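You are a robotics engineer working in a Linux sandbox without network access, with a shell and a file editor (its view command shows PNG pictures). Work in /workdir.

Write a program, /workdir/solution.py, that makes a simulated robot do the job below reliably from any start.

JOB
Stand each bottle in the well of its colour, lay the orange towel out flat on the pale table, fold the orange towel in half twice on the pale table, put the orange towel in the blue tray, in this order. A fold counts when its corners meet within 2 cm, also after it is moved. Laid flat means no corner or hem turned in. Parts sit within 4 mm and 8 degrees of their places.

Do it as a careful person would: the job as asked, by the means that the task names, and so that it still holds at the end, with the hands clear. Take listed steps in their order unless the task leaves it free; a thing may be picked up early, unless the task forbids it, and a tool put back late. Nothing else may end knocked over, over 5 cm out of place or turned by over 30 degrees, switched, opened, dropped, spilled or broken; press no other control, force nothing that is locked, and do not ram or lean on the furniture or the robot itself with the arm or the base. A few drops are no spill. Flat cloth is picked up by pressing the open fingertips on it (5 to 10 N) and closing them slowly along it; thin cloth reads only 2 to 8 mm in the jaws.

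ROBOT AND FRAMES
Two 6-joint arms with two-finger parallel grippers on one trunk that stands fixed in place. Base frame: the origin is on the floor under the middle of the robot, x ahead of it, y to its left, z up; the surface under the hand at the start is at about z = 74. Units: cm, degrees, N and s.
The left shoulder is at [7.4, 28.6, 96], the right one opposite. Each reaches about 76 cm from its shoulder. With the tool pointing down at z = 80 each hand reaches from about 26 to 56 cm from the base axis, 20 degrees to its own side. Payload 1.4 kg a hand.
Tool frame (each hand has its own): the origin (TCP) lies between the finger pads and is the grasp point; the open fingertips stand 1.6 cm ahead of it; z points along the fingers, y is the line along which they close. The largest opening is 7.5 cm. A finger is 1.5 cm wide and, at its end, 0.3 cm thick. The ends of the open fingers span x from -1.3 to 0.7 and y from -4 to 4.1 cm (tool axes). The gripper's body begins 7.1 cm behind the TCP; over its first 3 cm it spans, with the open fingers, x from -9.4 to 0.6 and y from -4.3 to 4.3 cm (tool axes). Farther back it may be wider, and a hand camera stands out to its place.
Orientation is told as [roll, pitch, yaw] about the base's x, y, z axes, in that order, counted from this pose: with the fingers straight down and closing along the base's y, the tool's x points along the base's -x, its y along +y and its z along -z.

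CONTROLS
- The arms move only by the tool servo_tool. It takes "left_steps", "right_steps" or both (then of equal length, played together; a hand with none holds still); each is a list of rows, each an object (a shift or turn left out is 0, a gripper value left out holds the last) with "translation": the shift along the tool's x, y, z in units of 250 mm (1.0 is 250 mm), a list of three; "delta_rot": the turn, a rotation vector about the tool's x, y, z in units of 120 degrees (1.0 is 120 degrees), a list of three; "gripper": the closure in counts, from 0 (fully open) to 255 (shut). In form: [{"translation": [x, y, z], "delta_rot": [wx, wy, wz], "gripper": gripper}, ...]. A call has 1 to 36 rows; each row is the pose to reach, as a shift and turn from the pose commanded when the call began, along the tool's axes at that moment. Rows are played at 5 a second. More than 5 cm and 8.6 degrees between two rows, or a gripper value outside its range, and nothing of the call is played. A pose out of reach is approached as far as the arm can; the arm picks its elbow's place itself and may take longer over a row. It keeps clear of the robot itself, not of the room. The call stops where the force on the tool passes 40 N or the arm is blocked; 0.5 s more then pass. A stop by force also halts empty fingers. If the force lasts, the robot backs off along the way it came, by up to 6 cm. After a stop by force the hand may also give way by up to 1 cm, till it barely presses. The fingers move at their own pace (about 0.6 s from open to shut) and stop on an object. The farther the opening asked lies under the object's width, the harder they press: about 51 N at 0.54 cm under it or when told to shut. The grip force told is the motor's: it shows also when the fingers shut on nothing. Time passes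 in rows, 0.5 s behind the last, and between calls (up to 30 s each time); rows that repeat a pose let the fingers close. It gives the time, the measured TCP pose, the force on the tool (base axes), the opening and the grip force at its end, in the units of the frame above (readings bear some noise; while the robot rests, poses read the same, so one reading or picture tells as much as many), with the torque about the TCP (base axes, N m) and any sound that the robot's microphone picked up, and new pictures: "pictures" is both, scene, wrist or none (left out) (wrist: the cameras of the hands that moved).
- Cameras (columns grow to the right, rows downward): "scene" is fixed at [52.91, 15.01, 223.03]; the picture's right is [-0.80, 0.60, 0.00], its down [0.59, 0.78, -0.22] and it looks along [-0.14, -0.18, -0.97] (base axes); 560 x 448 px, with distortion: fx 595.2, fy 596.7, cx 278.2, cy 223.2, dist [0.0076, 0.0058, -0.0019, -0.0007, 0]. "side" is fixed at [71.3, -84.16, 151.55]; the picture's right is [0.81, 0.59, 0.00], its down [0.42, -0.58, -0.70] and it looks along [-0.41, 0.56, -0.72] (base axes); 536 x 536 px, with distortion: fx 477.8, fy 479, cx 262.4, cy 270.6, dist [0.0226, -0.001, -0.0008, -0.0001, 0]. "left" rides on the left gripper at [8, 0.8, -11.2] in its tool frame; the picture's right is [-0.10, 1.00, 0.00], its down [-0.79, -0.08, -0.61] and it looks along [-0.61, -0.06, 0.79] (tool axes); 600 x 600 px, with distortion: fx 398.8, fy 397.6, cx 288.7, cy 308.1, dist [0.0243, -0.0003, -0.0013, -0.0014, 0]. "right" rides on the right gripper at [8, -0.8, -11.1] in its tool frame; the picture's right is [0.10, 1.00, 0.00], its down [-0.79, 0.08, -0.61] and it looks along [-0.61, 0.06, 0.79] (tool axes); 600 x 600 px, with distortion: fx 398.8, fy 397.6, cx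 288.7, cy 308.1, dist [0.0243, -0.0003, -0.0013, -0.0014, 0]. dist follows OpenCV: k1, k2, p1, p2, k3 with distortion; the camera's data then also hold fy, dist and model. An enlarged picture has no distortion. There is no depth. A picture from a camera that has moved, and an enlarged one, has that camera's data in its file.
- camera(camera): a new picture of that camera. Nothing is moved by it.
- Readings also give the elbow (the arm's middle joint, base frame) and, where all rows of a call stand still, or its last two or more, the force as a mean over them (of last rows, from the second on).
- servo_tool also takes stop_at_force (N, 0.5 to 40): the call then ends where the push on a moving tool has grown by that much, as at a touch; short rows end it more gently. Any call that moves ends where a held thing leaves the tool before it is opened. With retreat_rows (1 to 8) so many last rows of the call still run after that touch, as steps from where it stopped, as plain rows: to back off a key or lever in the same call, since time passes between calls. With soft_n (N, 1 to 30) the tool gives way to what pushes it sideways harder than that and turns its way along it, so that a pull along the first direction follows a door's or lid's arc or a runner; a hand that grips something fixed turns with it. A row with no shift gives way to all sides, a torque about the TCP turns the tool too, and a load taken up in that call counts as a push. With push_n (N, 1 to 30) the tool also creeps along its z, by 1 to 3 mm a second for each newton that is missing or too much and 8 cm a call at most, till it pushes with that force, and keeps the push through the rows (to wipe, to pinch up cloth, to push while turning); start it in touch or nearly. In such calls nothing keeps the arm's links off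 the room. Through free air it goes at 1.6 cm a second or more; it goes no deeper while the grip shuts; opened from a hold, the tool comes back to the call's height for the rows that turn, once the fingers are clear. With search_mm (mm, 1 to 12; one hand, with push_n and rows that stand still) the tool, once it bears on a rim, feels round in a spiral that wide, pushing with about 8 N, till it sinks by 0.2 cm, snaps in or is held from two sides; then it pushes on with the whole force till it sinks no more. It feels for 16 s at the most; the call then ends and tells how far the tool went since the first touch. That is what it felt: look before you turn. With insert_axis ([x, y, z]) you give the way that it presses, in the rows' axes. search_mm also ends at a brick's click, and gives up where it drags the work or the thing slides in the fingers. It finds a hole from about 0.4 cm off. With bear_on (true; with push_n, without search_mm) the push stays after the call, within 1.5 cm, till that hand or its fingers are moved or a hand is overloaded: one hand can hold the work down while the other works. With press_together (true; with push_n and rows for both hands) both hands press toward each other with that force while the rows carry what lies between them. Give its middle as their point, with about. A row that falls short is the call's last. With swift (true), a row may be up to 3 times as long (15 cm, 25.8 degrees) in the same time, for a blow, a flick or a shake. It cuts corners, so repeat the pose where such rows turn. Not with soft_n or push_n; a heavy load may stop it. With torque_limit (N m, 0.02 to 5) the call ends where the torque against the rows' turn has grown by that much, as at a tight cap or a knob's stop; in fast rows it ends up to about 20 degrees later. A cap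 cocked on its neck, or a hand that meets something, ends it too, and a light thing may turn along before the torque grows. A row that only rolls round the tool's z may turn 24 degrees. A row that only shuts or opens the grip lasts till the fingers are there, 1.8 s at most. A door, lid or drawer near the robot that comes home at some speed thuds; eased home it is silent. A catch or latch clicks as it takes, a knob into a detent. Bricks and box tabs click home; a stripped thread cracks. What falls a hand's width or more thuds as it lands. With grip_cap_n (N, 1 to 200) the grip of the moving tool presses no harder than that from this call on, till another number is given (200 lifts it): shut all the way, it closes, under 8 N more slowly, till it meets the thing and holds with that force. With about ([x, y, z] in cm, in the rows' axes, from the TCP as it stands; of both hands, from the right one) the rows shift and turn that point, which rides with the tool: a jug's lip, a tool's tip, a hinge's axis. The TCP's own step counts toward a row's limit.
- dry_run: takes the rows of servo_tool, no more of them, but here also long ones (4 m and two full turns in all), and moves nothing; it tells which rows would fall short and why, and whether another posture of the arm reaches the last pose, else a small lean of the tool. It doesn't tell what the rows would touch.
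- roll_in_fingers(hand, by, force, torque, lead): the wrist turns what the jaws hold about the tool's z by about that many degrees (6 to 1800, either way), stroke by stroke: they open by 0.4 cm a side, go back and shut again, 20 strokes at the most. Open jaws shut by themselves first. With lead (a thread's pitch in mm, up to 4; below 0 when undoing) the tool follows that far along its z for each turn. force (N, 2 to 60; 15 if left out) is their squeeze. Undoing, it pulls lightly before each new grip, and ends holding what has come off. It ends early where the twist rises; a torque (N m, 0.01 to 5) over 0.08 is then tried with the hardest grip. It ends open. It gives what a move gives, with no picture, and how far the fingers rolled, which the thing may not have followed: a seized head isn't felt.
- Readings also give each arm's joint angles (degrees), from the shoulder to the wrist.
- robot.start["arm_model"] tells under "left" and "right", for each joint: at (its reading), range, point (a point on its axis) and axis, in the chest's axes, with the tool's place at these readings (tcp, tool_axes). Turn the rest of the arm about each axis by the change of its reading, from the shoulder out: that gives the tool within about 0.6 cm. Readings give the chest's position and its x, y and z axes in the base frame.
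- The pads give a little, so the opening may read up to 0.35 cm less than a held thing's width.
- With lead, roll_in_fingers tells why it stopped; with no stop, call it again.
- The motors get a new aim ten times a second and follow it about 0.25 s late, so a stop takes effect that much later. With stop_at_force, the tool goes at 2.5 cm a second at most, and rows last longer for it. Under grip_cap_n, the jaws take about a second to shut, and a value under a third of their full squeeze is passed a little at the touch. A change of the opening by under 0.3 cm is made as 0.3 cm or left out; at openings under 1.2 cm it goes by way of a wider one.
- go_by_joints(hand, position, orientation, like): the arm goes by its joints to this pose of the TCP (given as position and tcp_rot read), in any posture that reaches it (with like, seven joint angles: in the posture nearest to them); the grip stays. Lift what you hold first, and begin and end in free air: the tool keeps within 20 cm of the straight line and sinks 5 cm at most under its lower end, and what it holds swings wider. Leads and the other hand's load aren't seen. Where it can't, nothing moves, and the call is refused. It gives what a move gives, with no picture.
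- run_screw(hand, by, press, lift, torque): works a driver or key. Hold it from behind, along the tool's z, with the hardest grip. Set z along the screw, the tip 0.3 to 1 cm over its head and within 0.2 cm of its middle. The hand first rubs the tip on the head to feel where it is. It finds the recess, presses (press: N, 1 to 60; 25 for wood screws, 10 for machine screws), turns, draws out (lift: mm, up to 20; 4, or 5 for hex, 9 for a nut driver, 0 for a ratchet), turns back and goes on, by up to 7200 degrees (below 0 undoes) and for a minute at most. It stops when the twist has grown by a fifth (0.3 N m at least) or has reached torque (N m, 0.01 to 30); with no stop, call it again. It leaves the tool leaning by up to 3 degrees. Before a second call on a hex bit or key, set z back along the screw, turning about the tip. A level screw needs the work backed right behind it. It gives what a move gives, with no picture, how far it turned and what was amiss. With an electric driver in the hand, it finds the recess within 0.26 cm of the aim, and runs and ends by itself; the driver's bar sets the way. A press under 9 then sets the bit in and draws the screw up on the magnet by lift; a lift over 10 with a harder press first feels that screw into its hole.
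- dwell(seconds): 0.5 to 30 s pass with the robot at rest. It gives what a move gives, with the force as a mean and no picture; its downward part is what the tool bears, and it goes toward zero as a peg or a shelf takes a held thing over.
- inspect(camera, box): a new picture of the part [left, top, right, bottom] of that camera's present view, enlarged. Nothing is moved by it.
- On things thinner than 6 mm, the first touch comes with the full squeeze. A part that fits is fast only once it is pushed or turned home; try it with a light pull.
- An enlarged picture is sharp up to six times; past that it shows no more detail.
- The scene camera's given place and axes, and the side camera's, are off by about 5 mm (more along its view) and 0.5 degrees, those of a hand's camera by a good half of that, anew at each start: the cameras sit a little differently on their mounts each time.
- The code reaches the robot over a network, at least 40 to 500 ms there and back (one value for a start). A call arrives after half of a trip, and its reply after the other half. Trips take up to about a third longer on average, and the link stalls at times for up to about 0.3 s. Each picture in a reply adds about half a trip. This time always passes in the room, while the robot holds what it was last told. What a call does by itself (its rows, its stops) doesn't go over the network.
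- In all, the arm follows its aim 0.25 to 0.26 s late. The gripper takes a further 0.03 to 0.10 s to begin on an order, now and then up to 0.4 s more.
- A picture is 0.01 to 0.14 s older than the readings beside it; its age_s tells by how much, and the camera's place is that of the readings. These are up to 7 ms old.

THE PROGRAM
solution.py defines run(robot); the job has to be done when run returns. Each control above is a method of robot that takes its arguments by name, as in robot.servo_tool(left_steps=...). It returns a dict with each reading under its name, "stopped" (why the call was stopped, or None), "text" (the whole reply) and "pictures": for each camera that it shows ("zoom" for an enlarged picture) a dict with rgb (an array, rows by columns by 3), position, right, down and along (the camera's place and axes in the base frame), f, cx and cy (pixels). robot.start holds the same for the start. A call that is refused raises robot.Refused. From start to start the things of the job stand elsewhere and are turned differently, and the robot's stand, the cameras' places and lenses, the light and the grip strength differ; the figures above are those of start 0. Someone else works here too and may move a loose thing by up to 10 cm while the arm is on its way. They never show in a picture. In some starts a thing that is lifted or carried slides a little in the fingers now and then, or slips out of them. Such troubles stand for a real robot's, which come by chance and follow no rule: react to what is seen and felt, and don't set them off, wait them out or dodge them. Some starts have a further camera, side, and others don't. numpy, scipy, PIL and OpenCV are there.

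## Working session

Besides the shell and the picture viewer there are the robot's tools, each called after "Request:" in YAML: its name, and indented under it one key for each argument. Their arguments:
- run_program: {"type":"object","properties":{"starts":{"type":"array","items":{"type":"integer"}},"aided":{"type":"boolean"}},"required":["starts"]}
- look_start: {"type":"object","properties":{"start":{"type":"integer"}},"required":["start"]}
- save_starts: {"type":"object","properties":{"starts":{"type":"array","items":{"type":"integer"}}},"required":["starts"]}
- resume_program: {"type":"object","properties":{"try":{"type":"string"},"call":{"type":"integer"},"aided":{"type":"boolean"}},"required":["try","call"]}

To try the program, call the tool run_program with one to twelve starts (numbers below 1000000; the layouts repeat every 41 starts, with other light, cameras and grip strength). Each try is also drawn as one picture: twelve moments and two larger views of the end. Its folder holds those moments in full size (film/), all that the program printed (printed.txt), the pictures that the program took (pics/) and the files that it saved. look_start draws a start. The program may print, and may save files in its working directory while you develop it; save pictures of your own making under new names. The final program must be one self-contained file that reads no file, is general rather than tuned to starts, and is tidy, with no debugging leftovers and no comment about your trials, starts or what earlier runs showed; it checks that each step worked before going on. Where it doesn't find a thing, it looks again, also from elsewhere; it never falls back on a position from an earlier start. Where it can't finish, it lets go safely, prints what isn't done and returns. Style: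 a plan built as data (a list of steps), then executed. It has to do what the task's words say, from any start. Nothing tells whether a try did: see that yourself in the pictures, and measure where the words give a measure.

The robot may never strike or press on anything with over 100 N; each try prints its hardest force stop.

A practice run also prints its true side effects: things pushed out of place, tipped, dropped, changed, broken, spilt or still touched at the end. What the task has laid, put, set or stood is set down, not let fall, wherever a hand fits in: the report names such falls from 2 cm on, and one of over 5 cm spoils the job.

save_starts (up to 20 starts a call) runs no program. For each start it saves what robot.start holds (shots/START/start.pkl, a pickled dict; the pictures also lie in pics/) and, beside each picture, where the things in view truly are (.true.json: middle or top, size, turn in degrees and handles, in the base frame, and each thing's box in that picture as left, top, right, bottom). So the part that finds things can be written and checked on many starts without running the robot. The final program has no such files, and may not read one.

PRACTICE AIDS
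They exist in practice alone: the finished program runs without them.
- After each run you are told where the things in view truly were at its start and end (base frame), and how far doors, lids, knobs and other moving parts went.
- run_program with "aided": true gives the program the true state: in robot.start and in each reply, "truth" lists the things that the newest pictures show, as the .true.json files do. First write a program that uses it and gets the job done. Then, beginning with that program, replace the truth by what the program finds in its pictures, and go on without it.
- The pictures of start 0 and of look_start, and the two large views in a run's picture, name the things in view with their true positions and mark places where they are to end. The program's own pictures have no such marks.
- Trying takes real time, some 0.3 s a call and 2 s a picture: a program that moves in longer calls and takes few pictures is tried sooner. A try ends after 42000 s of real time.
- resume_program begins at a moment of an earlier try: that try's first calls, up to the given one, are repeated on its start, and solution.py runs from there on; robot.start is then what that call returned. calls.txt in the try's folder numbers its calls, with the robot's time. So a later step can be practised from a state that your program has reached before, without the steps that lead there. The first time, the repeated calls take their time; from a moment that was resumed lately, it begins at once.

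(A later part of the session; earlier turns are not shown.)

```bash
cd /workdir && cat src/p5_bottles.py
```

```text
# ---------------------------------------------------------------- bottles

BOTTLE_SQUEEZE = 40
PAD = np.array([0.0, 0.0, 0.8])
YAWS = np.arange(0, 360, 15)

# The hand, the tool's pose in the bottle's frame, the jaws' opening and where the bottle goes.
Transfer = namedtuple("Transfer", "hand grip opening place")
Held = namedtuple("Held", "hand colour grip")


def joined(a, b):
    """Pose b, given in the frame of pose a, in the base frame."""
    return Pose(a.p + (a.R @ b.p[..., None])[..., 0], a.R @ b.R)


def inverted(pose):
    return Pose(-pose.p @ pose.R, pose.R.T)


def grip_at(height, R):
    return Pose(height * UP - R @ PAD, R)


def aloft(pose):
    return Pose(at_height(pose.p, TRAVEL_Z + 2.5), pose.R)


def view_of(rig, room, points):
    """A scene view of some points, with the arms out of the way."""
    raise_hands(rig, room.obstacles())
    clear_view(rig, points[points[:, 0] > 16], room.obstacles())
    return rig.look(points)


def views_from_elsewhere(rig, room):
    """Views of the table from each hand's camera, as its raised arm swings in from its own side."""
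    raise_hands(rig, room.obstacles())
    for hand, side in HANDS.items():
        make_way(rig, opposite(hand), room.obstacles())
        for facing in (20, -15, -50):
            pose = forward(hand, [side * facing, -12, 100, 72, 0, 0])
            if clearance(hand, pose, room.obstacles()) > 2:
                approach(rig, {hand: pose}, room.obstacles(), rest=1)
                yield rig.hand_view(hand)


def first_found(find, *series):
    """What find makes of the first view that serves, in one series of views after the other."""
    reason = None
    for view in itertools.chain(*series):
        try:
            return find(view)
        except Trouble as trouble:
            dbg("NOT FOUND", trouble)  #dbg
            reason = reason or trouble
    raise Trouble(reason)


def closer_views_of_holder(rig, room):
    if room.holder:
        yield view_of(rig, room, room.holder.pose.p + circle(21))
    for view in views_from_elsewhere(rig, room):
        with contextlib.suppress(Trouble):
            yield view_of(rig, room, find_holder(view).pose.p + circle(21))
            yield view


def search_table(rig, room):
    """Find the wall and the towel; gives points that take in the bottles and their holder."""
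    clear_view(rig, Grid((17, -15), (55, 55), 4).points(), room.obstacles())
    view, points = rig.look(TABLE.corners()), TABLE.points()
    room.wall = room.wall or find_wall(view)

    def where(mask):
        return points[morph(mask_from_above(view, mask, TABLE), cv2.MORPH_OPEN, 2)][::7]

    room.cloth = where(coloured(view, "orange") & broad_patches(view, "orange"))
    white = (norm(tint(view)) < 0.12) & (view.rgb[..., 1] * view.balance[1] > 100)
    things = where(np.any([coloured(view, colour) for colour in COLOURS] + [white], axis=0)
                   & ~broad_patches(view, "pale blue"))
    things = things[np.all((things[:, :2] > [16, -35]) & (things[:, :2] < 72), axis=1)
                    & (local(room.wall, things)[:, 1] < -0.8) & ~behind_arms(rig, things)]
    return (things[:, None] + circle(5, count=8)).reshape(-1, 3) if len(things) else BENCH.corners()


def survey_bench(rig, room):
    """Find the holder, the board and the bottles; empty hands look for those that the scene view lacks."""
    raise_hands(rig, room.obstacles())
    if len(room.bottles) < len(COLOURS):
        extent = search_table(rig, room)
    else:
        extent = np.vstack([bottle.p + circle(11, count=8) for bottle in room.bottles.values()]
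                           + [placed(room.holder.pose, rectangle(34, 16))])
    view = view_of(rig, room, extent)
    room.holder = first_found(find_holder, [view], closer_views_of_holder(rig, room))
    room.board, room.bottles = find_board(view, room.holder), {}
    for view in itertools.chain([view], views_from_elsewhere(rig, room)):
        for colour in COLOURS:
            if colour not in room.bottles and not (room.held and colour == room.held.colour):
                with contextlib.suppress(Trouble):
                    room.bottles[colour] = find_bottle(room, colour, view)
        if room.held or len(room.bottles) == len(COLOURS):
            break


def reach_cost(rig, hand, poses, obstacles, opening):
    """The cost of coming down to these poses from above."""
    rise = aloft(poses).p - poses.p
    return sum(weight * awkwardness(rig, hand, shifted(poses, share * rise), obstacles, opening)
               for share, weight in ((0, 1), (0.35, 0.2), (1, 0.5)))


def plan_transfer(rig, room, colour, leans, spins, height, places, place_costs=0.0):
    """The cost of the easiest way to take a bottle to one of these places, and that way."""
    obstacles, openings, plans = room.obstacles(but=[colour]), (5.0, 3.8), []
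    for hand, lean in itertools.product(HANDS, leans):
        grips = grip_at(height, attitude(spins, lean))
        picks = joined(room.bottles[colour], grips)
        taking = np.array([reach_cost(rig, hand, picks, obstacles, opening) + 5 - opening
                           for opening in openings])
        if np.isinf(taking.min()):
            continue
        ends = joined(places, chosen(grips, 0))
        total = (taking[..., None] + reach_cost(rig, hand, ends, obstacles, 3.9) + place_costs
                 + (norm(inverse(hand, picks)[:, None] - inverse(hand, ends)) / 200) ** 2)
        wide, k, m = np.unravel_index(total.argmin(), total.shape)
        place = joined(chosen(ends, m), inverted(chosen(grips, k)))
        plans.append((total.min() + ((lean - np.median(leans)) / 25) ** 2 + 2 * (hand == "right"),
                      Transfer(hand, chosen(grips, k), openings[wide], place)))
    return min(plans, key=itemgetter(0), default=(np.inf, None))


def colourless(view):
    """Where a view shows the dark fingers, deep shade or a label."""
    dark = (view.rgb * view.balance).max(-1) < 75
    return morph(dark | (norm(tint(view)) < 0.17), cv2.MORPH_OPEN, 2)


def see_bottle(view, room, colour):
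    """The pose of a resting bottle in a hand camera's view."""
    guess = room.bottles[colour]
    region = np.vstack([circle(BOTTLE_RADIUS + 3, z) for z in (-2, BOTTLE_HEIGHT + 2)])
    others = [morph(coloured(view, other), cv2.MORPH_OPEN, 7) for other in COLOURS if other != colour]
    others, blank = np.any(others, axis=0), colourless(view)
    seen = fit_bottle(view, colour, room.holder, placed(guess, region),
                      lambda mask: refit_bottle(view, mask, guess, others | blank & ~mask))
    dbg("before grip", colour, seen.p - guess.p)  #dbg
    return seen


def holds_bottle(rig, room):
    return bool(room.held) and 2.3 < rig.arms[room.held.hand].opening < 3.2


def fetch_bottle(rig, room, colour, transfer):
    """Pick a bottle up and bring it high over its place."""
    hand, bottle = transfer.hand, room.bottles[colour]
    make_way(rig, opposite(hand), room.obstacles())
    pick = joined(bottle, transfer.grip)
    approach(rig, {hand: aloft(pick)}, room.obstacles(), opening=transfer.opening)
    if not rig.arms[hand].camera.shows(local(aloft(pick), placed(bottle, BOTTLE)), 25).all():
        rig.go(hand, shifted(pick, (5.5 if stands(bottle) else 3.5) * UP))
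    seen = see_bottle(rig.hand_view(hand), room, colour)
    pick = joined(seen, transfer.grip)
    gap = clearance(hand, pick, room.obstacles(but=[colour]), transfer.opening)
    if norm(seen.p - bottle.p) > 3 or min(gap + 0.5, rig.arms[hand].slack(pick)) < 0:
        raise Trouble(f"the {colour} bottle is not where it was")
    descend(rig, hand, pick, 0.3)
    rig.set_jaws([hand], 0.0, rest=2, grip_cap_n=BOTTLE_SQUEEZE)
    if rig.arms[hand].opening > 2.9:
        rig.call("dwell", seconds=0.7)
    room.held = Held(hand, colour, joined(inverted(seen), rig.arms[hand].pose))
    if not holds_bottle(rig, room):
        room.missed[colour, stands(bottle)] += 1
        raise Trouble(f"the {hand} hand missed the {colour} bottle")
    del room.bottles[colour], room.missed[colour, True], room.missed[colour, False]
    rig.go(hand, shifted(pick, 1.5 * UP), aloft(pick))
    approach(rig, {hand: aloft(joined(transfer.place, transfer.grip))}, room.obstacles())


def held_pose(rig, room):
    if not holds_bottle(rig, room):
        raise Trouble(f"the {room.held.colour} bottle has left the {room.held.hand} hand")
    return joined(rig.arms[room.held.hand].pose, inverted(room.held.grip))


def lower_bottle(rig, room, place, up):
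    """Lower the held bottle to the level of a place or to a touch; gives how far it stays above."""
    hand, arm = room.held.hand, rig.arms[room.held.hand]
    above = (held_pose(rig, room).p - place.p) @ up
    for level in np.linspace(above, -0.1, 2 + int(max(above, 0) / 1.6))[1:]:
        stopped = rig.move({hand: [shifted(arm.aim, (level - above) * up)]}, speed=3, loaded=True)
        above = (held_pose(rig, room).p - place.p) @ up
        dbg("lowered", level, local(place, held_pose(rig, room).p))  #dbg
        if above > level + (0.25 if arm.force[2] > 7 else 0.45):
            if not stopped:
                rig.move({hand: [shifted(arm.aim, (above - level - 0.1) * up)]}, loaded=True)
            break
    return above


def release_bottle(rig, room, place):
    hand, room.bottles[room.held.colour] = room.held.hand, place
    rig.set_jaws([hand], 3.9, grip_cap_n=200, loaded=True)
    room.held = None
    rig.move({hand: [shifted(rig.arms[hand].aim, z * UP) for z in (1.5, 4.5)]})
    raise_hands(rig, room.obstacles(), [hand])


def set_bottle_down(rig, room, place):
    descend(rig, room.held.hand, shifted(joined(place, room.held.grip), 1.2 * UP), 0.5)
    lower_bottle(rig, room, shifted(place, -0.9 * UP), UP)
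    release_bottle(rig, room, place)


def sight_well(rig, room):
    """Fit the holder in the hand's camera, from where the hand and its load do not hide the well."""
    hand, colour, _ = room.held
    view, start = rig.hand_view(hand), rig.arms[hand].aim
    shifts = combinations(*[(0, -3, 3, -6, 6, -9, 9)] * 2, (0, 5)).T
    ring = placed(room.over_well(colour, 0), circle(RING_RADIUS))
    load = np.vstack([placed(held_pose(rig, room), BOTTLE), rig.arms[hand].tip])
    rows = view.pixel(ring - shifts[:, None])[..., 1]
    seen = (view.shows(ring - shifts[:, None], 10) & (rows < view.pixel(load)[:, 1].min())).mean(1)
    if seen[0] < 0.6:
        poses = Pose(start.p + shifts, np.tile(start.R, (len(shifts), 1, 1)))
        cost = awkwardness(rig, hand, poses, room.obstacles(), 3.0) + norm(shifts) - 40 * seen
        rig.go(hand, chosen(poses, cost.argmin()))
        view = rig.hand_view(hand)
        rig.go(hand, start)
    room.holder = fit_holder(view, room.holder)


def insert_bottle(rig, room, colour):
    """Take a standing bottle to its well, and see that it stands there."""
    over_well = partial(room.over_well, colour)
    cost, transfer = plan_transfer(rig, room, colour, range(-50, 51, 10), YAWS, 4.4,
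                                   stacked([over_well(-WELL_DEPTH, yaw) for yaw in YAWS]))
    if np.isinf(cost):
        raise Trouble(f"no grip takes the {colour} bottle to its well")
    hand, arm = transfer.hand, rig.arms[transfer.hand]
    facing = bearing(transfer.place.R[:, 0] @ room.holder.pose.R)
    dbg("INSERT", colour, cost, hand, transfer.grip.R[:, 2], transfer.opening)  #dbg
    fetch_bottle(rig, room, colour, transfer)
    sight_well(rig, room)
    descend(rig, hand, joined(over_well(1.2, facing), room.held.grip), 0.5)
    with contextlib.suppress(Trouble):
        room.holder = fit_holder(rig.hand_view(hand), room.holder)
    rig.settle(hand, joined(over_well(0.6, facing), room.held.grip), 0.1)
    dbg("aligned", local(over_well(0), held_pose(rig, room).p))  #dbg
    seat, up = over_well(-WELL_DEPTH), room.holder.pose.R[:, 2]
    if lower_bottle(rig, room, seat, up) > 0.8:
        rig.move({hand: [arm.aim]}, rest=2, push_n=6, search_mm=6,
                 insert_axis=(-up @ arm.aim.R).tolist())
        dbg("SEARCHED", local(over_well(0), held_pose(rig, room).p))  #dbg
    if local(seat, held_pose(rig, room).p)[2] > 0.8:
        raise Trouble(f"the {colour} bottle does not go into its well")
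    release_bottle(rig, room, seat)
    if not shows_seated(rig.hand_view(hand), room, colour):
        survey_bench(rig, room)


def free_places(room, colour, near, upright):
    """Poses in which a bottle can be put down with room around it, and a cost for each."""
    radius = BOTTLE_RADIUS if upright else BOTTLE_HEIGHT / 2
    spots = Grid((23, -6), (52, 56), 3).points().reshape(-1, 3)
    grounds = room.ground(spots[:, None] + circle(radius + 1.2, count=12))
    spots = at_height(spots, grounds[:, 0])
    gap = np.min([box_distance(box, spots + 2 * UP) for box in room.obstacles(but=[colour, "board"])]
                 + [room.off_towel(spots)], axis=0)
    cost = 4 * np.clip(1 - (gap - radius) / 7, 0, 1) ** 2 + (norm(spots - near) / 40) ** 2
    fit = (np.ptp(grounds, axis=1) == 0) & (gap > radius + 1.5)
    spot, yaw = combinations(np.flatnonzero(fit), YAWS[::2]).astype(int)
    if upright:
        return Pose(spots[spot], turn_by(yaw[:, None] * UP)), cost[spot]
    return lying_pose(spots[spot], yaw), cost[spot]


def park_bottle(rig, room):
    """Put the held bottle down on a free place."""
    (hand, colour, grip), now = room.held, held_pose(rig, room)
    places, costs = free_places(room, colour, now.p, stands(now))
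    costs += reach_cost(rig, hand, joined(places, grip), room.obstacles(), 3.9)
    if np.isinf(costs.min()):
        raise Trouble(f"there is no place to put the {colour} bottle down")
    place = chosen(places, costs.argmin())
    approach(rig, {hand: aloft(joined(place, grip))}, room.obstacles())
    set_bottle_down(rig, room, place)


def part_bottles(rig, room, colour):
    """Open the fingers in the groove between a lying bottle and its neighbour."""
    middles = {name: placed(bottle, 3 * UP) for name, bottle in room.bottles.items()
               if not stands(bottle)}
    pair = sorted(middles, key=lambda name: norm(middles[name] - middles[colour]))[:2]
    groove = np.mean([middles[name] for name in pair], axis=0) + 1.05 * UP
    flip, lean = combinations((0, 180), range(-40, 41, 10))
    poses = tip_pose(groove, attitude(bearing(room.bottles[colour].R[:, 2]) + flip, lean))
    costs = {hand: awkwardness(rig, hand, poses, room.obstacles(but=pair), 3.0) + (lean / 25) ** 2
             for hand in HANDS}
    hand = min(HANDS, key=lambda name: costs[name].min())
    if not 2 < norm(middles[pair[0]] - middles[pair[-1]]) < 4.8 or np.isinf(costs[hand].min()):
        raise Trouble(f"the {colour} bottle lies where no hand can take it")
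    pose = chosen(poses, costs[hand].argmin())
    make_way(rig, opposite(hand), room.obstacles())
    approach(rig, {hand: aloft(pose)}, room.obstacles(), opening=0.0)
    descend(rig, hand, shifted(pose, 1.2 * UP), 0.2)
    pose = shifted(rig.arms[hand].aim, -1.2 * UP)
    rig.go(hand, pose, opening=[0, 0, 1.3, 1.7, 2.1, 2.5, 2.9], loaded=True)
    rig.hand_view(hand)  #dbg
    rig.go(hand, aloft(pose))
    survey_bench(rig, room)


def plan_righting(rig, room, colour):
    """How to stand a lying bottle on a free place, or else lay it where that can be done.

    In a tight spot, the hand may take it near either end, and tilt aside as far as the table lets it.
    """
    def best(leans, heights, tilts, places, costs):
        few = np.argsort(costs)[:900]
        return min((plan_transfer(rig, room, colour, sign * leans, np.add(spin, tilts), height,
                                  chosen(places, few), costs[few])
                    for sign, spin in ((1, 0), (-1, 180)) for height in heights), key=itemgetter(0))

    near = room.bottles[colour].p
    cost, transfer = best(np.arange(36, 61, 6), [4.4], [0], *free_places(room, colour, near, True))
    if cost < 12:
        return cost, transfer
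    places, costs = free_places(room, colour, near, False)
    costs += 2 * np.min([reach_cost(rig, hand, joined(places, grip_at(4.4, R)),
                                    room.obstacles(but=[colour]), 5.0) + (hand == "right")
                         for hand in HANDS for R in (attitude(0, 54), attitude(180, -48))], axis=0)
    cost, transfer = best(np.arange(60, 121, 15), [3.0], [0], places, costs)
    if np.isfinite(cost):
        return cost, transfer
    return best(np.arange(36, 145, 6), [1.8, 4.4], [0, 16, -16], places, costs)


def seat_bottle(rig, room, colour):
    """Stand a bottle in its well, by way of other places if it lies."""
    for _ in range(4):
        if colour not in room.bottles:
            room.bottles[colour] = first_found(partial(find_bottle, room, colour), views_from_elsewhere(rig, room))
        if room.seated(colour):
            return
        if stands(room.bottles[colour]):
            insert_bottle(rig, room, colour)
            return
        cost, transfer = plan_righting(rig, room, colour)
        if np.isinf(cost):
            dbg("PART", colour)  #dbg
            part_bottles(rig, room, colour)
        else:
            dbg("STAND", colour, cost, transfer.hand, transfer.grip.R[:, 2], transfer.opening, transfer.place.p, stands(transfer.place))  #dbg
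            fetch_bottle(rig, room, colour, transfer)
            set_bottle_down(rig, room, transfer.place)


def all_seated(room):
    return all(map(room.seated, COLOURS))


def seat_next_bottle(rig, room):
    """A well by the wall comes first, then standing bottles, then those with few neighbours."""
    def rank(colour):
        bottle = room.bottles.get(colour)
        if not bottle:
            return 9
        if local(room.wall, room.over_well(colour, 0).p)[1] > -7.5:
            return -1
        return 0 if stands(bottle) else sum(norm(other.p - bottle.p) < 4.5
                                            for other in room.bottles.values())

    colour = min(itertools.filterfalse(room.seated, COLOURS),
                 key=lambda colour: (room.tries[colour] // 2, rank(colour)))
    room.tries[colour] += 1
    seat_bottle(rig, room, colour)
    if all_seated(room):
        survey_bench(rig, room)
```

```bash
cd /workdir && grep -v " mv " runs/089_start59/log.txt | sed -n 1,70p | cut -c1-260; sed -n 110,345p src/p4_see.py
```

```text
[0 0s] STEP calibrate the arms and the cameras 1
[9 11s] calibration [1, 1] [-0.86 -0.22  1.27 -0.38] cost 6.17
[12 15s] calibration [2, 2] [-0.97  0.06  1.07 -0.59] cost 10.9
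[15 19s] calibration [3, 3] [-1.11  0.07  1.09 -0.7 ] cost 14.3
[18 24s] calibration [4, 4] [-1.25  0.02  0.94 -0.58] cost 19.9
[21 28s] calibration [5, 5] [-1.21  0.    0.93 -0.65] cost 22.59
[21 28s] STEP find the bottles' holder 1
[25 38s] holder score 0.89
[25 38s] NOT FOUND the bottle holder is not in sight
[27 44s] holder score 3.05
[27 44s] holder fit 1741 1741 0.11 [-0.06 -0.04 -0.03  0.04  0.01  0.43]
[29 47s] holder score 2.87
[29 47s] holder fit 1709 1709 0.12 [-0.05 -0.08 -0.01  0.01 -0.06  0.4 ]
[29 47s] pieces purple [0.07] 0
[29 47s] bottle purple [26.17 25.   74.9 ] [0. 0. 1.]
[29 47s] pieces blue [1.0] 0
[29 47s] pieces green [0.02] 0
[29 47s] bottle green [22.71 13.94 75.45] [-1.    0.03  0.  ]
[31 52s] pieces red [0.03] 0
[31 52s] bottle red [28.09 10.29 74.  ] [0. 0. 1.]
[31 52s] pieces yellow [0.22, 0.11] 1
[31 52s] bottle yellow [26.72  4.38 74.  ] [0. 0. 1.]
[38 68s] pieces blue [4.82] 0
[40 71s] pieces blue [0.07] 0
[40 71s] bottle blue [21.71 31.9  75.45] [-0.1  1.   0. ]
[40 71s] STEP stand each bottle in its well 1
[40 71s] INSERT red 1.21 left [ 0.  0. -1.] 5.0
[43 82s] pieces red [0.09] 0
[43 82s] before grip red [0.25 0.61 0.  ]
[48 89s] holder fit 905 905 0.12 [-0.22 -0.11  0.04 -0.01 -0.32 -0.06]
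[50 91s] holder fit 871 871 0.12 [ 0.   -0.05  0.02  0.    0.13  0.02]
[51 93s] aligned [0.04 0.02 0.71]
[52 94s] lowered 1.45 [-0.04  0.02  1.51]
[53 95s] lowered -0.1 [-0.14  0.31  0.7 ]
[54 96s] TROUBLE the red bottle does not go into its well 
[59 106s] holder score 0.79
[59 106s] NOT FOUND the bottle holder is not in sight
[61 110s] holder score 2.86
[61 110s] holder fit 1678 1678 0.12 [-0.05 -0.01 -0.    0.   -0.06  0.39]
[61 110s] pieces purple [0.06] 0
[61 110s] bottle purple [26.18 25.   74.9 ] [0. 0. 1.]
[61 110s] pieces blue [0.95] 0
[61 110s] pieces green [0.02] 0
[61 110s] bottle green [22.62 14.21 75.45] [-0.99 -0.17  0.  ]
[61 110s] TROUBLE there is no place to put the red bottle down 
[64 116s] holder score 0.57
[64 116s] NOT FOUND the bottle holder is not in sight
[66 120s] holder score 2.91
[66 120s] holder fit 1706 1706 0.12 [-0.04 -0.01 -0.    0.01 -0.04  0.37]
[66 120s] pieces purple [0.07] 0
[66 120s] bottle purple [26.17 24.98 74.9 ] [0. 0. 1.]
[66 120s] pieces blue [0.97] 0
[66 120s] pieces green [0.02] 0
[66 120s] bottle green [22.71 13.97 75.45] [-1.    0.02  0.  ]
[66 120s] TROUBLE there is no place to put the red bottle down 
[69 126s] holder score 0.93
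[69 126s] NOT FOUND the bottle holder is not in sight
[71 130s] holder score 2.9
[71 130s] holder fit 1699 1699 0.12 [-0.04 -0.01 -0.    0.01 -0.01  0.36]
[71 130s] pieces purple [0.06] 0
[71 130s] bottle purple [26.19 24.98 74.9 ] [0. 0. 1.]
[71 130s] pieces blue [0.83] 0
[71 130s] pieces green [0.04] 0
[71 130s] bottle green [22.68 14.07 75.45] [-1.  0. -0.]
[71 130s] TROUBLE there is no place to put the red bottle down 
[71 130s] STEP stand each bottle in its well 2
[71 130s] INSERT purple 1.17 left [ 0.  0. -1.] 5.0
[73 138s] pieces purple [0.14, 0.06] 1
[73 138s] before grip purple [-0.19 -0.09  0.  ]
[78 145s] holder fit 926 926 0.11 [-0.15 -0.02  0.03  0.02  0.01  0.05]
    row = rows.reshape(-1, 5, 3)[scores.argmax()]
    order = linear_sum_assignment(-sample(rings, BENCH.pixel(row)))[1]
    wells = {COLOURS[k]: well for k, well in zip(order, WELLS)}
    return fit_holder(view, Holder(frame(row[2], bearing(row[4] - row[0])), wells))


def fit_holder(view, holder):
    """The holder where this view shows its rings, which must be near where they are expected."""
    grid = Grid.around(holder.pose.p, 13.5, 0.06)
    spread = np.array([0.7, 0.7, 0.25, 1.0, 2.0, 2.0])
    traces = [grid.point(np.argwhere(mask)[::3], holder.pose.p[2])
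              for mask in ring_masks(view, grid, holder.pose.p[2])]
    wells = np.repeat([holder.wells[colour] for colour in COLOURS], list(map(len, traces)), axis=0)
    rays = np.vstack(traces) - view.pose.p

    def off_ring(values):
        pose = moved(holder.pose, values * spread)
        eye, slopes = local(pose, view.pose.p), rays @ pose.R
        return norm(eye - slopes * eye[2] / slopes[:, 2:] - wells) - RING_RADIUS

    values = np.zeros(6)
    for band in (1.2, 0.6, 0.35):
        near = abs(off_ring(values)) < band
        if near.sum() < 250:
            raise Trouble("the bottle holder is not where it was")
        weights = near * 40 / norm(rays)
        values = least_squares(lambda v: np.r_[weights * off_ring(v), v], values).x
    if near.sum() < 0.75 * np.sum(abs(off_ring(values)) < 0.8):
        raise Trouble("the bottle holder is not where it was")
    dbg("holder fit", near.sum(), np.sum(abs(off_ring(values)) < 0.8), off_ring(values)[near].std(), values * spread)  #dbg
    return holder._replace(pose=moved(holder.pose, values * spread))


def fit_bottle(view, colour, holder, region, fit, barred=False):
    """The pose that fit gives for a bottle within the hull of some points.

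    Its label cuts a bottle's picture in pieces, but not every piece nearby need be one of them.
    """
    mask = coloured(view, colour) & (hull_mask(view.rgb.shape, view.pixel(region)) > barred)
    well = holder.wells[colour]
    scale = view.K[0, 0] / norm(placed(holder.pose, well) - view.pose.p)
    ring = np.vstack([well + circle(2.7), well + rectangle(4, 5.6) - 2.5 * UP])
    mask &= (~hull_mask(mask.shape, view.pixel(placed(holder.pose, ring)))
             | morph(mask, cv2.MORPH_OPEN, int(np.ceil(0.33 * scale))))
    scale = view.K[0, 0] / norm(np.mean(region, axis=0) - view.pose.p)
    parts = patches(mask, 0.25 * scale ** 2)
    if not parts or parts[0].sum() < 2 * scale ** 2:
        raise Trouble(f"the {colour} bottle is not in sight")
    apart = cv2.distanceTransform((~parts[0]).astype(np.uint8), cv2.DIST_L2, 3) / scale
    parts = sorted((part for part in parts if apart[part].min() < 3.8), key=lambda part: apart[part].min())
    masks = np.cumsum(parts, axis=0) > 0
    fits = [fit(mask) for mask in masks]
    best = np.argmin([misfit - mask.sum() / masks[-1].sum() for mask, (misfit, _) in zip(masks, fits)])
    dbg("pieces", colour, [round(float(fit[0]), 2) for fit in fits], best)  #dbg
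    if fits[best][0] > 0.65:
        raise Trouble(f"the {colour} bottle cannot be made out")
    return fits[best][1]


def lying_pose(spot, facing):
    return Pose(spot + BOTTLE_RADIUS * UP - BOTTLE_HEIGHT / 2 * heading(facing),
                turn_by(np.multiply.outer(facing, UP)) @ turn("y", 90))


def stands(bottle):
    return bottle.R[2, 2] > 0.7


def refit_bottle(view, mask, guess, hidden=None):
    """Fit a resting bottle, which can only be shifted and turned on what bears it."""
    spread = np.array([3, 3, 0, 0 if stands(guess) else 30, 0, 0])
    return fit_outline(view, mask, BOTTLE, guess, spread, hidden)


def shows_seated(view, room, colour):
    """Whether a bottle's top shows over its well, if only palely where it glints."""
    top = placed(room.over_well(colour, -WELL_DEPTH), np.vstack([circle(1, 6.1), circle(0.6, 7.5)]))
    return sample(coloured(view, colour, 0.45), view.pixel(top)).mean() > 0.75


def find_bottle(room, colour, view):
    """The pose of a bottle: its origin is the middle of its bottom, and z points to its cap."""
    # A bottle may go on behind another one, and wherever the view is as colourless as its label.
    blank = morph(morph(norm(tint(view)) < 0.17, cv2.MORPH_OPEN, 2), cv2.MORPH_DILATE, 3)
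    hidden = np.any([blank] + [coloured(view, other) for other in COLOURS if other != colour], axis=0)

    def doubt(fitted):
        return fitted[0] + 0.15 * min(room.missed[colour, stands(fitted[1])], 2)

    def fit(mask):
        pixels = np.argwhere(mask)[:, ::-1]
        foot, trace = view.point(pixels.mean(0), BOARD_Z + 3.8), view.point(pixels, TABLE_Z + BOTTLE_RADIUS)
        along = bearing(np.linalg.eigh(np.cov(trace.T))[1][:, 2])
        foot, spot = (at_height(point, room.ground(point)) for point in (foot, trace.mean(0)))
        guesses = [frame(foot, 0)] + [lying_pose(spot, along + 90 * k) for k in range(4)]
        pose = min((refit_bottle(view, mask, guess, hidden) for guess in guesses), key=doubt)[1]
        level = room.ground(placed(pose, 3 * UP)) + BOTTLE_RADIUS * (not stands(pose))
        return refit_bottle(view, mask, Pose(at_height(pose.p, level), pose.R), hidden)

    if shows_seated(view, room, colour):
        return room.over_well(colour, -WELL_DEPTH)
    region = placed(room.wall, rectangle(90, 100) + [0, -50.1, 2])
    pose = fit_bottle(view, colour, room.holder, region, fit, broad_patches(view, "pale blue"))
    dbg("bottle", colour, pose.p, pose.R[:, 2])  #dbg
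    return pose


def find_board(view, holder):
    """The pose of the board along which the holder lies, from its four faint edges."""
    grid = Grid.around(holder.pose.p, 38, 0.2)
    bare = morph(mask_from_above(view, wooden(view), grid, BOARD_Z), cv2.MORPH_ERODE, 3)
    shades = np.dstack([np.log(view.rgb.mean(2) + 8), 3 * tint(view)]).astype(np.float32)
    shades = blurred(view.from_above(shades, grid, BOARD_Z), 1.0)
    slopes = [bare[..., None] * np.clip(np.gradient(shades, axis=k), -0.03, 0.03) for k in (0, 1)]
    cells = np.round(BOARD_SIZE[:2] / grid.step).astype(int)
    offsets = grid.points(0) - at_height(holder.pose.p, 0)
    candidates = []
    for yaw in bearing(holder.pose.R[:, 0]) + np.arange(-36, 37, 1.5):
        R = turn("z", yaw)
        pixels = grid.pixel(holder.pose.p + offsets @ R.T)
        score = -9.0 * (norm(offsets) > 20)
        for k, window in enumerate([(cells[1], 1), (1, cells[0])]):
            across = sample(R[0, k] * slopes[0] + R[1, k] * slopes[1], pixels)
            edge = np.sqrt(norm(cv2.blur(across, window)))
            score += np.roll(edge, cells[k] // 2, k) + np.roll(edge, -cells[k] // 2, k)
        middle = holder.pose.p + R @ offsets.reshape(-1, 3)[score.argmax()]
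        candidates.append((score.max(), Pose(at_height(middle, TABLE_Z), R)))
    return max(candidates, key=itemgetter(0))[1]


def find_wall(view):
    """A frame at the table's left end, where a wall stands; its y points into the wall."""
    wood = morph(mask_from_above(view, wooden(view), TABLE), cv2.MORPH_OPEN, 3)
    top = (patches(wood) or [wood])[0]
    rows = np.arange(30, 200, 5)
    ends = TABLE.point(np.c_[rows, top.shape[1] - top[rows, ::-1].argmax(1)])
    lines = [frame(end, facing) for end in ends for facing in range(-4, 5)]

    def support(line):
        beyond = local(line, ends)[:, 1]
        return np.sum(abs(beyond) < 0.3) - 2 * np.sum(beyond > 1)

    return max(lines, key=support)


def fit_tray(view, mask, hidden):
    """The tray's frame, unless the mask fits it badly, or crosswise about as well."""
    trace = view.point(np.argwhere(mask)[:, ::-1], TABLE_Z + TRAY_SIZE[2])
    middle, _, yaw = cv2.minAreaRect(trace[:, :2].astype(np.float32))
    (misfit, pose), *others = sorted((fit_outline(
        view, mask, TRAY, frame(at_height(middle, TABLE_Z), facing), np.array([20, 20, 0, 0, 0, 60]), hidden)
        for facing in (0, yaw, yaw + 90)), key=itemgetter(0))
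    crosswise = min((rival for rival, other in others if abs(other.R[:, 0] @ pose.R[:, 0]) < 0.8), default=9)
    dbg("tray", misfit, pose.p, bearing(pose.R[:, 0]), crosswise)  #dbg
    if misfit > min(0.8, crosswise - 0.3):
        raise Trouble("the blue tray cannot be made out")
    # The tray is only ever turned to the right, so this range of bearings keeps its two ends apart.
    return frame(pose.p, (bearing(pose.R[:, 0]) + 125) % 180 - 125)


def find_tray(view, hidden):
    """An arm or the towel may cut the tray's picture in pieces, but not every piece need be one of them."""
    region = hull_mask(view.rgb.shape, view.pixel(TABLE.corners())) & ~behind_plate(view)
    hidden = hidden | coloured(view, "orange") | behind_plate(view)
    scale = view.K[0, 0] / (view.pose.p[2] - TABLE_Z)
    parts = patches(morph(coloured(view, "pale blue") & region, cv2.MORPH_OPEN, 2), 12 * scale ** 2)
    if not parts or parts[0].sum() < 80 * scale ** 2:
        raise Trouble("the blue tray is not in sight")
    middles = np.array([np.argwhere(part).mean(0) / scale for part in parts])
    apart = norm(middles - middles[0])
    masks = np.cumsum([parts[k] for k in np.argsort(apart) if apart[k] < 32], axis=0) > 0
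    return first_found(lambda mask: fit_tray(view, mask, hidden), masks[::-1])


def slab(pose, size, rounding=0.0, berth=0.0):
    return Box(shifted(pose, size[2] / 2 * UP), size / 2 - rounding, rounding, berth)


def tray_walls(tray):
    length, width, height = TRAY_SIZE
    return [slab(shifted(tray, tray.R @ [x * length / 2, y * width / 2, 0]),
                 np.array([abs(y) * length, abs(x) * width, height]) + 0.2)
            for x, y in ((1, 0), (-1, 0), (0, 1), (0, -1))]


class Room:
    """What is known of the things of the job."""

    def __init__(self):
        self.wall = self.board = self.tray = self.tray_home = self.holder = self.held = None
        self.bottles, self.tries, self.missed, self.calibrated = {}, Counter(), Counter(), False
        # Points of the towel, its outline and its top layer's, and how it was last handled.
        self.cloth, self.towel, self.top = np.zeros((0, 3)), None, None
        self.misses, self.laid, self.lead, self.layers = 0, None, "right", 1
        # The corners under a fold that is yet to be measured, the far corners' places layer by
        # layer, and the widest gap between them.
        self.under, self.stack, self.gap = None, np.zeros((1, 2, 2)), np.inf

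    def in_tray(self):
        """The share of the towel's outline that lies within the tray."""
        if not (self.towel and self.tray):
            return 0.0
        return np.all(abs(local(self.tray, self.towel.points))[:, :2] < TRAY_SIZE[:2] / 2, axis=1).mean()

    def off_towel(self, points):
        return np.min(norm(points[:, None] - self.cloth), axis=1, initial=99)

    def ground(self, point):
        on_board = np.all(abs(local(self.board, point))[..., :2] < BOARD_SIZE[:2] / 2 + 0.7, -1)
        return np.where(on_board, BOARD_Z, TABLE_Z)

    def over_well(self, colour, height, facing=0):
        pose, wells = self.holder
        return Pose(placed(pose, wells[colour] + height * UP), pose.R @ turn("z", facing))

    def seated(self, colour):
        bottle = self.bottles.get(colour)
        return bool(bottle and norm(bottle.p - self.over_well(colour, -WELL_DEPTH).p) < 0.7)

    def obstacles(self, but=()):
        berth = 1.2 * all(map(self.seated, COLOURS))
        boxes = {colour: Box(Pose(placed(bottle, 4 * UP), bottle.R), 2.8 * UP, BOTTLE_RADIUS, berth)
                 for colour, bottle in self.bottles.items()}
        if self.wall:
            boxes["wall"] = slab(shifted(self.wall, [0, 5, -10]), np.array([200, 10, 200]))
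        if self.holder:
            boxes["holder"] = slab(shifted(self.holder.pose, -HOLDER_SIZE[2] * UP), HOLDER_SIZE)
        if self.board:
            boxes["board"] = slab(self.board, BOARD_SIZE)
        if self.tray:
            boxes["tray"] = slab(self.tray, TRAY_SIZE, 0.5, 0.8)
        if "tray" not in but and self.in_tray() > 0.4:
            return self.obstacles([*but, "tray"]) + tray_walls(self.tray)
        return [box for name, box in boxes.items() if name not in but]
```

```bash
cd /workdir && cat src/p3_calibrate.py
```

```text
# ---------------------------------------------------------------- calibration

GRAIN_GRID = Grid((16, -45), (88, 55), 0.125)
WOOD = np.array([170.0, 140.0, 98.0])
# Reach from the shoulder, swing toward the middle, height, lean and spin of the hands.
CALIBRATION_STATIONS = [(29, 30, 94, -5, 55), (41, 20, 91, -6, 45), (57, 15, 95, 35, -10),
                        (42, 18, 92, 15, -65), (31, 15, 96, 10, -20)]


def wood_grain(view, reach=300.0):
    """The bare table in a view from above: its grain, where that shows, and its colour."""
    flat = view.from_above(view.rgb, GRAIN_GRID).astype(np.float32)
    soft = blurred(flat, 1.5) + 1
    red, yellow = np.log(soft[..., 0] / soft[..., 1]), np.log(soft[..., 1] / soft[..., 2])
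    bare = (soft[..., 1] > 25) & (red > 0.03) & (red < 0.5) & (yellow > 0.12) & (yellow < 0.85)
    bare &= hull_mask(bare.shape, GRAIN_GRID.pixel(view.pose.p + circle(reach)))
    if bare.sum() < 100:
        return 0 * red, bare, None
    bare &= (abs(red - np.median(red[bare])) < 0.1) & (abs(yellow - np.median(yellow[bare])) < 0.2)
    colour = np.median(soft[bare], axis=0)
    bare = morph(bare, cv2.MORPH_ERODE, 3)

    def mean(image, sigma):
        return blurred(image * bare, sigma) / (blurred(bare, sigma) + 1e-4)

    light = np.log(flat.mean(2) + 5)
    grain = mean(light, 0.9) - mean(light, 3)
    return bare * grain / np.sqrt(mean(grain ** 2, 5) + 1e-5), bare, colour


def match_grain(chart, view, search):
    """Pairs of table points: where the view puts a patch of grain, and where the chart has it."""
    half = 20
    grain, bare, _ = wood_grain(view, 1.5 * (view.pose.p[2] - TABLE_Z))
    usable = cv2.blur((bare & (chart != 0)).astype(np.float32), (2 * half + 1,) * 2) > 0.75
    wide = half + search
    pairs = []
    for i, j in itertools.product(*(range(wide, n - wide, 24) for n in chart.shape)):
        if not usable[i, j]:
            continue
        score = cv2.matchTemplate(chart[i - wide:i + wide + 1, j - wide:j + wide + 1],
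                                  grain[i - half:i + half + 1, j - half:j + half + 1],
                                  cv2.TM_CCOEFF_NORMED)
        a, b = np.unravel_index(score.argmax(), score.shape)
        if score[a, b] > 0.4 and min(a, b) > 0 and max(a, b) < 2 * search:
            fine = [0.5 * (s[0] - s[2]) / (s[0] - 2 * s[1] + s[2] - 1e-9)
                    for s in (score[a - 1:a + 2, b], score[a, b - 1:b + 2])]
            pairs.append([(i, j), (i + a - search + fine[0], j + b - search + fine[1])])
    return GRAIN_GRID.point(np.reshape(pairs, (-1, 2, 2)))


def locate_camera(chart, view):
    """The pose at which a hand camera's view fits the chart of the grain, or None."""
    view = View(view.rgb, view.K, view.pose)
    for search, tolerance, share in ((40, 0.3, 0.0), (10, 0.15, 0.3), (4, 0.15, 0.55)):
        pairs = match_grain(chart, view, search)
        if len(pairs) < 10:
            return None
        H, agree = cv2.findHomography(pairs[:, 0, :2], pairs[:, 1, :2], cv2.RANSAC, tolerance)
        if H is None or agree.sum() < max(8 + 20 * share, share * len(pairs)):
            return None
        pairs = pairs[agree[:, 0] > 0]

        def misfit(change):
            rays = (pairs[:, 0] - view.pose.p) @ turn_by(change[3:]).T
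            eye = view.pose.p + change[:3]
            miss = eye + rays * (TABLE_Z - eye[2]) / rays[:, 2:] - pairs[:, 1]
            return np.r_[miss[:, :2].ravel() / 0.04, change / [1, 1, 1, 3, 3, 3]]

        change = least_squares(misfit, np.zeros(6), loss="soft_l1").x
        view.pose = Pose(view.pose.p + change[:3], turn_by(change[3:]) @ view.pose.R)
    return view.pose


def recharted(pose, change):
    """A pose after the chart is shifted, turned and scaled (in per cent) on the table."""
    middle, R = np.array([45.0, 0.0, TABLE_Z]), turn("z", change[2])
    return Pose(middle + (pose.p - middle) @ R.T * (1 + change[3] / 100) + at_height(change, 0),
                R @ pose.R)


def fit_errors(rig, sightings):
    """Set the arms' errors from (read tool pose, seen camera pose) pairs; gives the chart's."""
    known = {hand: [stacked(poses) for poses in zip(*pairs)]
             for hand, pairs in sightings.items() if pairs}

    def misfit(values):
        terms = [values[:4] / [1.8, 1.8, 1.3, 0.6]]
        for (hand, arm), errors in zip(rig.arms.items(), values[4:].reshape(2, -1)):
            terms.append((errors - USUAL_ERRORS) / ERROR_SPREAD)
            if hand in known:
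                model = arm.camera_pose(known[hand][0], errors)
                seen = recharted(known[hand][1], values[:4])
                miss = np.c_[(seen.p - model.p) / 0.1,
                             turn_vector(seen.R @ model.R.transpose(0, 2, 1)) / 0.22]
                terms.append((miss / (1 + (norm(miss)[:, None] / 6) ** 2) ** 0.3).ravel())
        return np.concatenate(terms)

    values = np.concatenate([np.zeros(4)] + [arm.errors for arm in rig.arms.values()])
    values = least_squares(misfit, values, max_nfev=15).x
    for arm, errors in zip(rig.arms.values(), values[4:].reshape(2, -1)):
        arm.errors = errors
    dbg("calibration", [len(s) for s in sightings.values()], values[:4], "cost", np.sum(misfit(values) ** 2))  #dbg
    return values[:4]


def chart_table(rig):
    """The grain of the table as the scene camera sees it."""
    tiles = [wood_grain(rig.look_around(np.array([x, y, TABLE_Z]), 24))
             for x, y in itertools.product((38, 66), (-15, 22))]
    colours = [colour for _, _, colour in tiles if colour is not None]
    if not colours:
        raise Trouble("the table is not in the picture")
    rig.balance["scene"] = WOOD / np.mean(colours, axis=0)
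    cover = np.maximum(sum(bare.astype(int) for _, bare, _ in tiles), 1)
    return (sum(grain for grain, _, _ in tiles) / cover).astype(np.float32)


def calibrate(rig, room):
    """Find how the arms and the cameras truly lie, and the cameras' colour casts."""
    rig.travel({hand: [Pose(np.clip(arm.aim.p, [0, -30, 96], [60, 30, 130]), arm.aim.R)]
                for hand, arm in rig.arms.items()})
    clear_view(rig, Grid((26, -30), (70, 35), 6).points(), [])
    chart = chart_table(rig)
    sightings, colours = {hand: [] for hand in HANDS}, {hand: [] for hand in HANDS}
    change = np.zeros(4)
    for visit, (reach, inward, z, lean, spin) in enumerate(2 * CALIBRATION_STATIONS):
        again = visit >= len(CALIBRATION_STATIONS)
        if again and min(map(len, sightings.values())) >= 4:
            break
        approach(rig, {hand: Pose(at_height(shoulder(hand) + (reach + 2 * again)
                                            * heading(-side * inward), z),
                                  attitude(-side * inward, lean) @ turn("z", -side * spin))
                       for hand, side in HANDS.items()}, [], opening=0.0, rest=1)
        for hand, arm in rig.arms.items():
            view = rig.hand_view(hand)
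            view.pose = recharted(view.pose, -change)
            seen = locate_camera(chart, view)
            if seen is not None and norm(turn_vector(seen.R @ view.pose.R.T)) < 12:
                sightings[hand].append((arm.read, seen))
                colours[hand].append(wood_grain(view, 45)[2])
        change = fit_errors(rig, sightings)
    if min(map(len, sightings.values())) < 2:
        raise Trouble("the hand cameras could not be matched to the scene camera")
    rig.scene.pose = recharted(rig.scene.pose, change)
    for hand in HANDS:
        rig.balance[hand] = WOOD / np.median(colours[hand], axis=0)
    room.calibrated = True
```

```bash
cd /workdir && cat src/p2_reach.py; python3 dev/c2.py 3 420 089_start59:23,25,27,29,31,59 2>&1 | tail -1; python3 - <<'E'
import sys; sys.path.insert(0,'/workdir/dev')
from v import views
print([(v.n,v.name) for v in views('089_start59')][:40])
v=views('089_start59')[0]; print(v.pose.p)
E
```

```text
# ---------------------------------------------------------------- reaching past things

# berth is the further room that a hand's bulk leaves, as its shape is known less well than the fingers'.
Box = namedtuple("Box", "pose half rounding berth", defaults=[0.0])


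def ball(centre, radius):
    return Box(Pose(centre, np.eye(3)), np.zeros(3), radius)


def box_distance(box, points):
    over = np.abs(local(box.pose, points)) - box.half
    return norm(np.maximum(over, 0)) + np.minimum(over.max(-1), 0) - box.rounding


# The plate that bears the arms, the mast between them, and the unseen corner behind the left one.
OWN_BODY = [Box(frame([0, 0, 82.5], 0), np.array([16.7, 60, 3.7]), 0),
            Box(frame([-6, 0, 125], 0), np.array([4, 3, 40]), 2),
            Box(frame([-20, 46, 120], 0), np.array([20, 6, 30]), 0)]
ARM_RADIUS = 4.6
# Distance from the fingertip, and the finger's breadth and thickness there.
FINGER_SHAPE = [(0.15, 1.5, 0.3), (1, 1.9, 0.45), (2, 2.4, 0.7), (3, 3.5, 1), (4, 4.8, 1.4),
                (5.5, 7, 2.2)]
# Balls (x, y, z, radius) for the gripper's body, its motor, the wrist and the camera.
HAND_BULK = ([(x, y, -7.4, 1.5) for x in (-0.8, -4.4, -8) for y in (-3.1, 0, 3.1)]
             + [(-4.4, 0, -11.5, 3.3), (*WRIST, 3.5), (4, 0, -11.5, 1.5), (8.9, 0, -12.3, 2.3)])
# A few large balls for the room that the hands leave each other.
HAND_ROOM = [(0, 0, -1, 3.5), (-4.8, 0, -7.5, 8.3), (*WRIST, 4), (8.9, 0, -12.3, 4.2)]


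def hand_balls(opening=None):
    """Balls that stand for a hand; without an opening, for shut fingers and only coarsely."""
    if opening is None:
        return [(0, 0, 0.6, 1), (-1, 0, -3, 2.2)] + HAND_BULK
    return [(0.7 - thick / 2 - share * (broad - thick), side * (opening + thick) / 2,
             FINGERTIP[2] - back, thick / 2) for back, broad, thick in FINGER_SHAPE
            for share in (0, 0.5, 1) for side in (-1, 1)] + HAND_BULK


def arm_balls(hand, poses, balls):
    """Centres and radii of a hand's balls in these poses, and of seven more for the forearm."""
    balls = np.array(balls, float)
    elbow, end, motor, _ = skeleton(hand, inverse(hand, poses))
    centres = poses.p[..., None, :] + balls[:, :3] @ np.swapaxes(poses.R, -1, -2)
    return (np.concatenate([centres, motor[..., None, :], np.linspace(end, elbow, 6, axis=-2)], -2),
            np.r_[balls[:, 3], [3.8] * 7])


def clearance(hand, poses, obstacles, opening=None, other=None):
    """For each pose, the least gap to the table, the obstacles, the robot and the other hand."""
    centres, radii = arm_balls(hand, poses, hand_balls(opening))
    bulk = np.arange(len(radii), 0, -1) <= 7 + len(HAND_BULK)
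    gaps = [box_distance(box, centres) - radii - box.berth * bulk for box in OWN_BODY + obstacles]
    gaps.append((centres[..., 2] - TABLE_Z - radii)[..., bulk])
    near = centres[..., :-7, :] - shoulder(hand)
    for link in (centres[..., -1:, :] - shoulder(hand), -10 * UP):
        share = np.clip((near * link).sum(-1) / (link * link).sum(-1), 0, 1)
        gaps.append(norm(near - share[..., None] * link) - ARM_RADIUS - radii[:-7])
    if other is not None:
        centres, radii = arm_balls(hand, poses, HAND_ROOM)
        others, sizes = arm_balls(opposite(hand), other, HAND_ROOM)
        gaps.append((norm(centres[..., None, :] - others) - sizes).min(-1) - radii)
    return np.min([gap.min(-1) for gap in gaps], axis=0)


def opposite(hand):
    return "right" if hand == "left" else "left"


def tightness(gap):
    return np.where(gap > 0.15, 5 * np.clip(1 - gap / 2.5, 0, 1) ** 2, np.inf)


def awkwardness(rig, hand, poses, obstacles, opening=None, other=None):
    """A cost for each pose that rises near obstacles and the joints' ends, to infinity."""
    slack = rig.arms[hand].slack(poses) - 2 * rig.declined
    if rig.declined:
        obstacles = obstacles + [OWN_BODY[0]._replace(rounding=1.5 + 0.7 * rig.declined)]
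    cost = np.where(slack > 1.5, 4 * np.clip(1 - slack / 14, 0, 1) ** 2, np.inf)
    fit = np.isfinite(cost)
    if fit.any():
        cost[fit] += tightness(clearance(hand, chosen(poses, fit), obstacles, opening, other))
    return cost


def swing(hand, a, b, count):
    """Waypoints from pose a to pose b, with all joints turning evenly."""
    return [forward(hand, q)
            for q in np.linspace(inverse(hand, a), inverse(hand, b), count + 1)[1:]]


def route(rig, hand, goal, obstacles):
    """Six waypoints that take a raised hand to a raised goal, clear of the obstacles."""
    arm = rig.arms[hand]
    straight = arm.between(arm.aim, goal, np.arange(1, 7) / 6)
    ends = inverse(hand, stacked([arm.aim, goal]))
    ways = [swing(hand, arm.aim, goal, 6), [chosen(straight, k) for k in range(6)]]
    for facing in (-20 * HANDS[hand], ends[:, 0].mean()):
        ahead = forward(hand, [facing, 12, 96, 62, 0, ends[:, 5].mean()])
        ways.append(swing(hand, arm.aim, ahead, 3) + swing(hand, ahead, goal, 3))

    def risk(way):
        poses = stacked([pose for a, b in zip([arm.aim] + way, way) for pose in swing(hand, a, b, 2)])
        room = np.minimum(clearance(hand, poses, obstacles, arm.opening),
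                          3 + poses.p[:, 2] - min(arm.aim.p[2], goal.p[2], TRAVEL_Z + 3))
        return round(np.sum(np.maximum(1.5 - room, 0) ** 3))

    return min(ways, key=risk)


def approach(rig, goals, obstacles, **options):
    """Take raised hands to raised goals: together, or else one after the other, or else back again."""
    def ways(hands):
        return {hand: route(rig, hand, goals[hand], obstacles) for hand in hands}

    def astray(hand):
        return norm(rig.arms[hand].pose.p - goals[hand].p) > 2

    starts = {hand: rig.arms[hand].aim for hand in goals}
    stopped = rig.move(ways(goals), **options)
    if stopped == OUT_OF_REACH:
        for hand in (*goals, *goals):
            stopped = rig.move(ways([hand]), **options)
    for hand in filter(astray, goals):
        stopped = stopped or rig.move({hand: [goals[hand]]}, **options)
    if stopped or any(map(astray, goals)):
        for hand, start in starts.items():
            rig.move({hand: route(rig, hand, start, obstacles)})
        raise Trouble(stopped or "the arms are in each other's way")


def descend(rig, hand, goal, tolerance):
    """Ease a hand straight down to its goal."""
    above = rig.arms[hand].pose.p[2] - goal.p[2]
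    if above > 2:
        rig.go(hand, *(shifted(goal, z * UP) for z in (0.6 * above, 1.2, 0)))
    rig.settle(hand, goal, tolerance)


def raise_hands(rig, obstacles, hands=tuple(HANDS)):
    """Draw low hands up to the height at which they pass over everything."""
    ways = {}
    for hand in hands:
        arm = rig.arms[hand]
        if arm.joints[3] < FOREARM_BEND:
            rig.bend_elbow(hand)
        rise = TRAVEL_Z - placed(arm.aim, FINGERTIP)[2]
        if rise > 1:
            shift = at_height(combinations((-6, -3, 0, 3, 6), (-6, -3, 0, 3, 6)).T, rise)
            turns = np.tile(arm.aim.R, (len(shift), 1, 1))
            cost = norm(shift[:, :2]) + sum(np.minimum(awkwardness(
                rig, hand, Pose(arm.aim.p + share * shift, turns), obstacles, arm.opening), 30)
                for share in (0.3, 0.6, 1))
            ways[hand] = [shifted(arm.aim, shift[cost.argmin()])]
    if ways and rig.move(ways):
        for hand, way in ways.items():
            rig.move({hand: way})


# Joint angles that hold an arm over the robot's own plate, or folded back behind it; the first make way best.
RESTING = {"left": [(-6, -55, 135, -60, 0, 0)] + [(facing, -3, 103, 70, 0, 0) for facing in (-60, -85)],
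           "right": [(facing, -3, 103, 70, 0, 0) for facing in (-50, -90, -115)]}


def make_way(rig, hand, obstacles):
    """Rest a raised hand on its own side, unless it is there already."""
    if HANDS[hand] * rig.arms[hand].pose.p[1] < 25:
        approach(rig, {hand: forward(hand, RESTING[hand][0])}, obstacles)


def hidden_by(hand, pose, eye, points):
    """Which points an arm in this pose hides from the eye."""
    centres, radii = arm_balls(hand, pose, hand_balls())
    centres = np.vstack([centres, np.linspace(centres[-1], shoulder(hand), 6)]) - eye
    widths = np.arcsin(np.minimum((np.r_[radii, [ARM_RADIUS] * 6] + 1.5) / norm(centres), 1))
    return (unit(points - eye) @ unit(centres).T > np.cos(widths)).any(-1)


def behind_arms(rig, points):
    return np.any([hidden_by(hand, arm.pose, rig.scene.pose.p, points)
                   for hand, arm in rig.arms.items()], axis=0)


def clear_view(rig, points, obstacles, hands=tuple(HANDS)):
    """Rest those arms that hide any of these points from the scene camera; they must be raised."""
    ways = {}
    for hand in hands:
        now = inverse(hand, rig.arms[hand].aim)
        best = min([now] + RESTING[hand], key=lambda q: 1e-4 * np.abs(now - q).max()
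                   + hidden_by(hand, forward(hand, q), rig.scene.pose.p, points).mean())
        if best is not now:
            ways[hand] = route(rig, hand, forward(hand, best), obstacles)
    if ways:
        rig.travel(ways)


[(3, 'scene'), (4, 'scene'), (5, 'scene'), (6, 'scene'), (8, 'left'), (9, 'right'), (11, 'left'), (12, 'right'), (14, 'left'), (15, 'right'), (17, 'left'), (18, 'right'), (20, 'left'), (21, 'right'), (23, 'scene'), (25, 'scene'), (27, 'left'), (29, 'scene'), (31, 'left'), (33, 'left'), (36, 'right'), (38, 'right'), (40, 'right'), (43, 'left'), (48, 'left'), (50, 'left'), (57, 'scene'), (59, 'scene'), (61, 'scene'), (62, 'scene'), (64, 'scene'), (66, 'scene'), (67, 'scene'), (69, 'scene'), (71, 'scene'), (73, 'left'), (78, 'left'), (80, 'left'), (87, 'left'), (89, 'left')]
[-33.09 -93.6  192.09]
```

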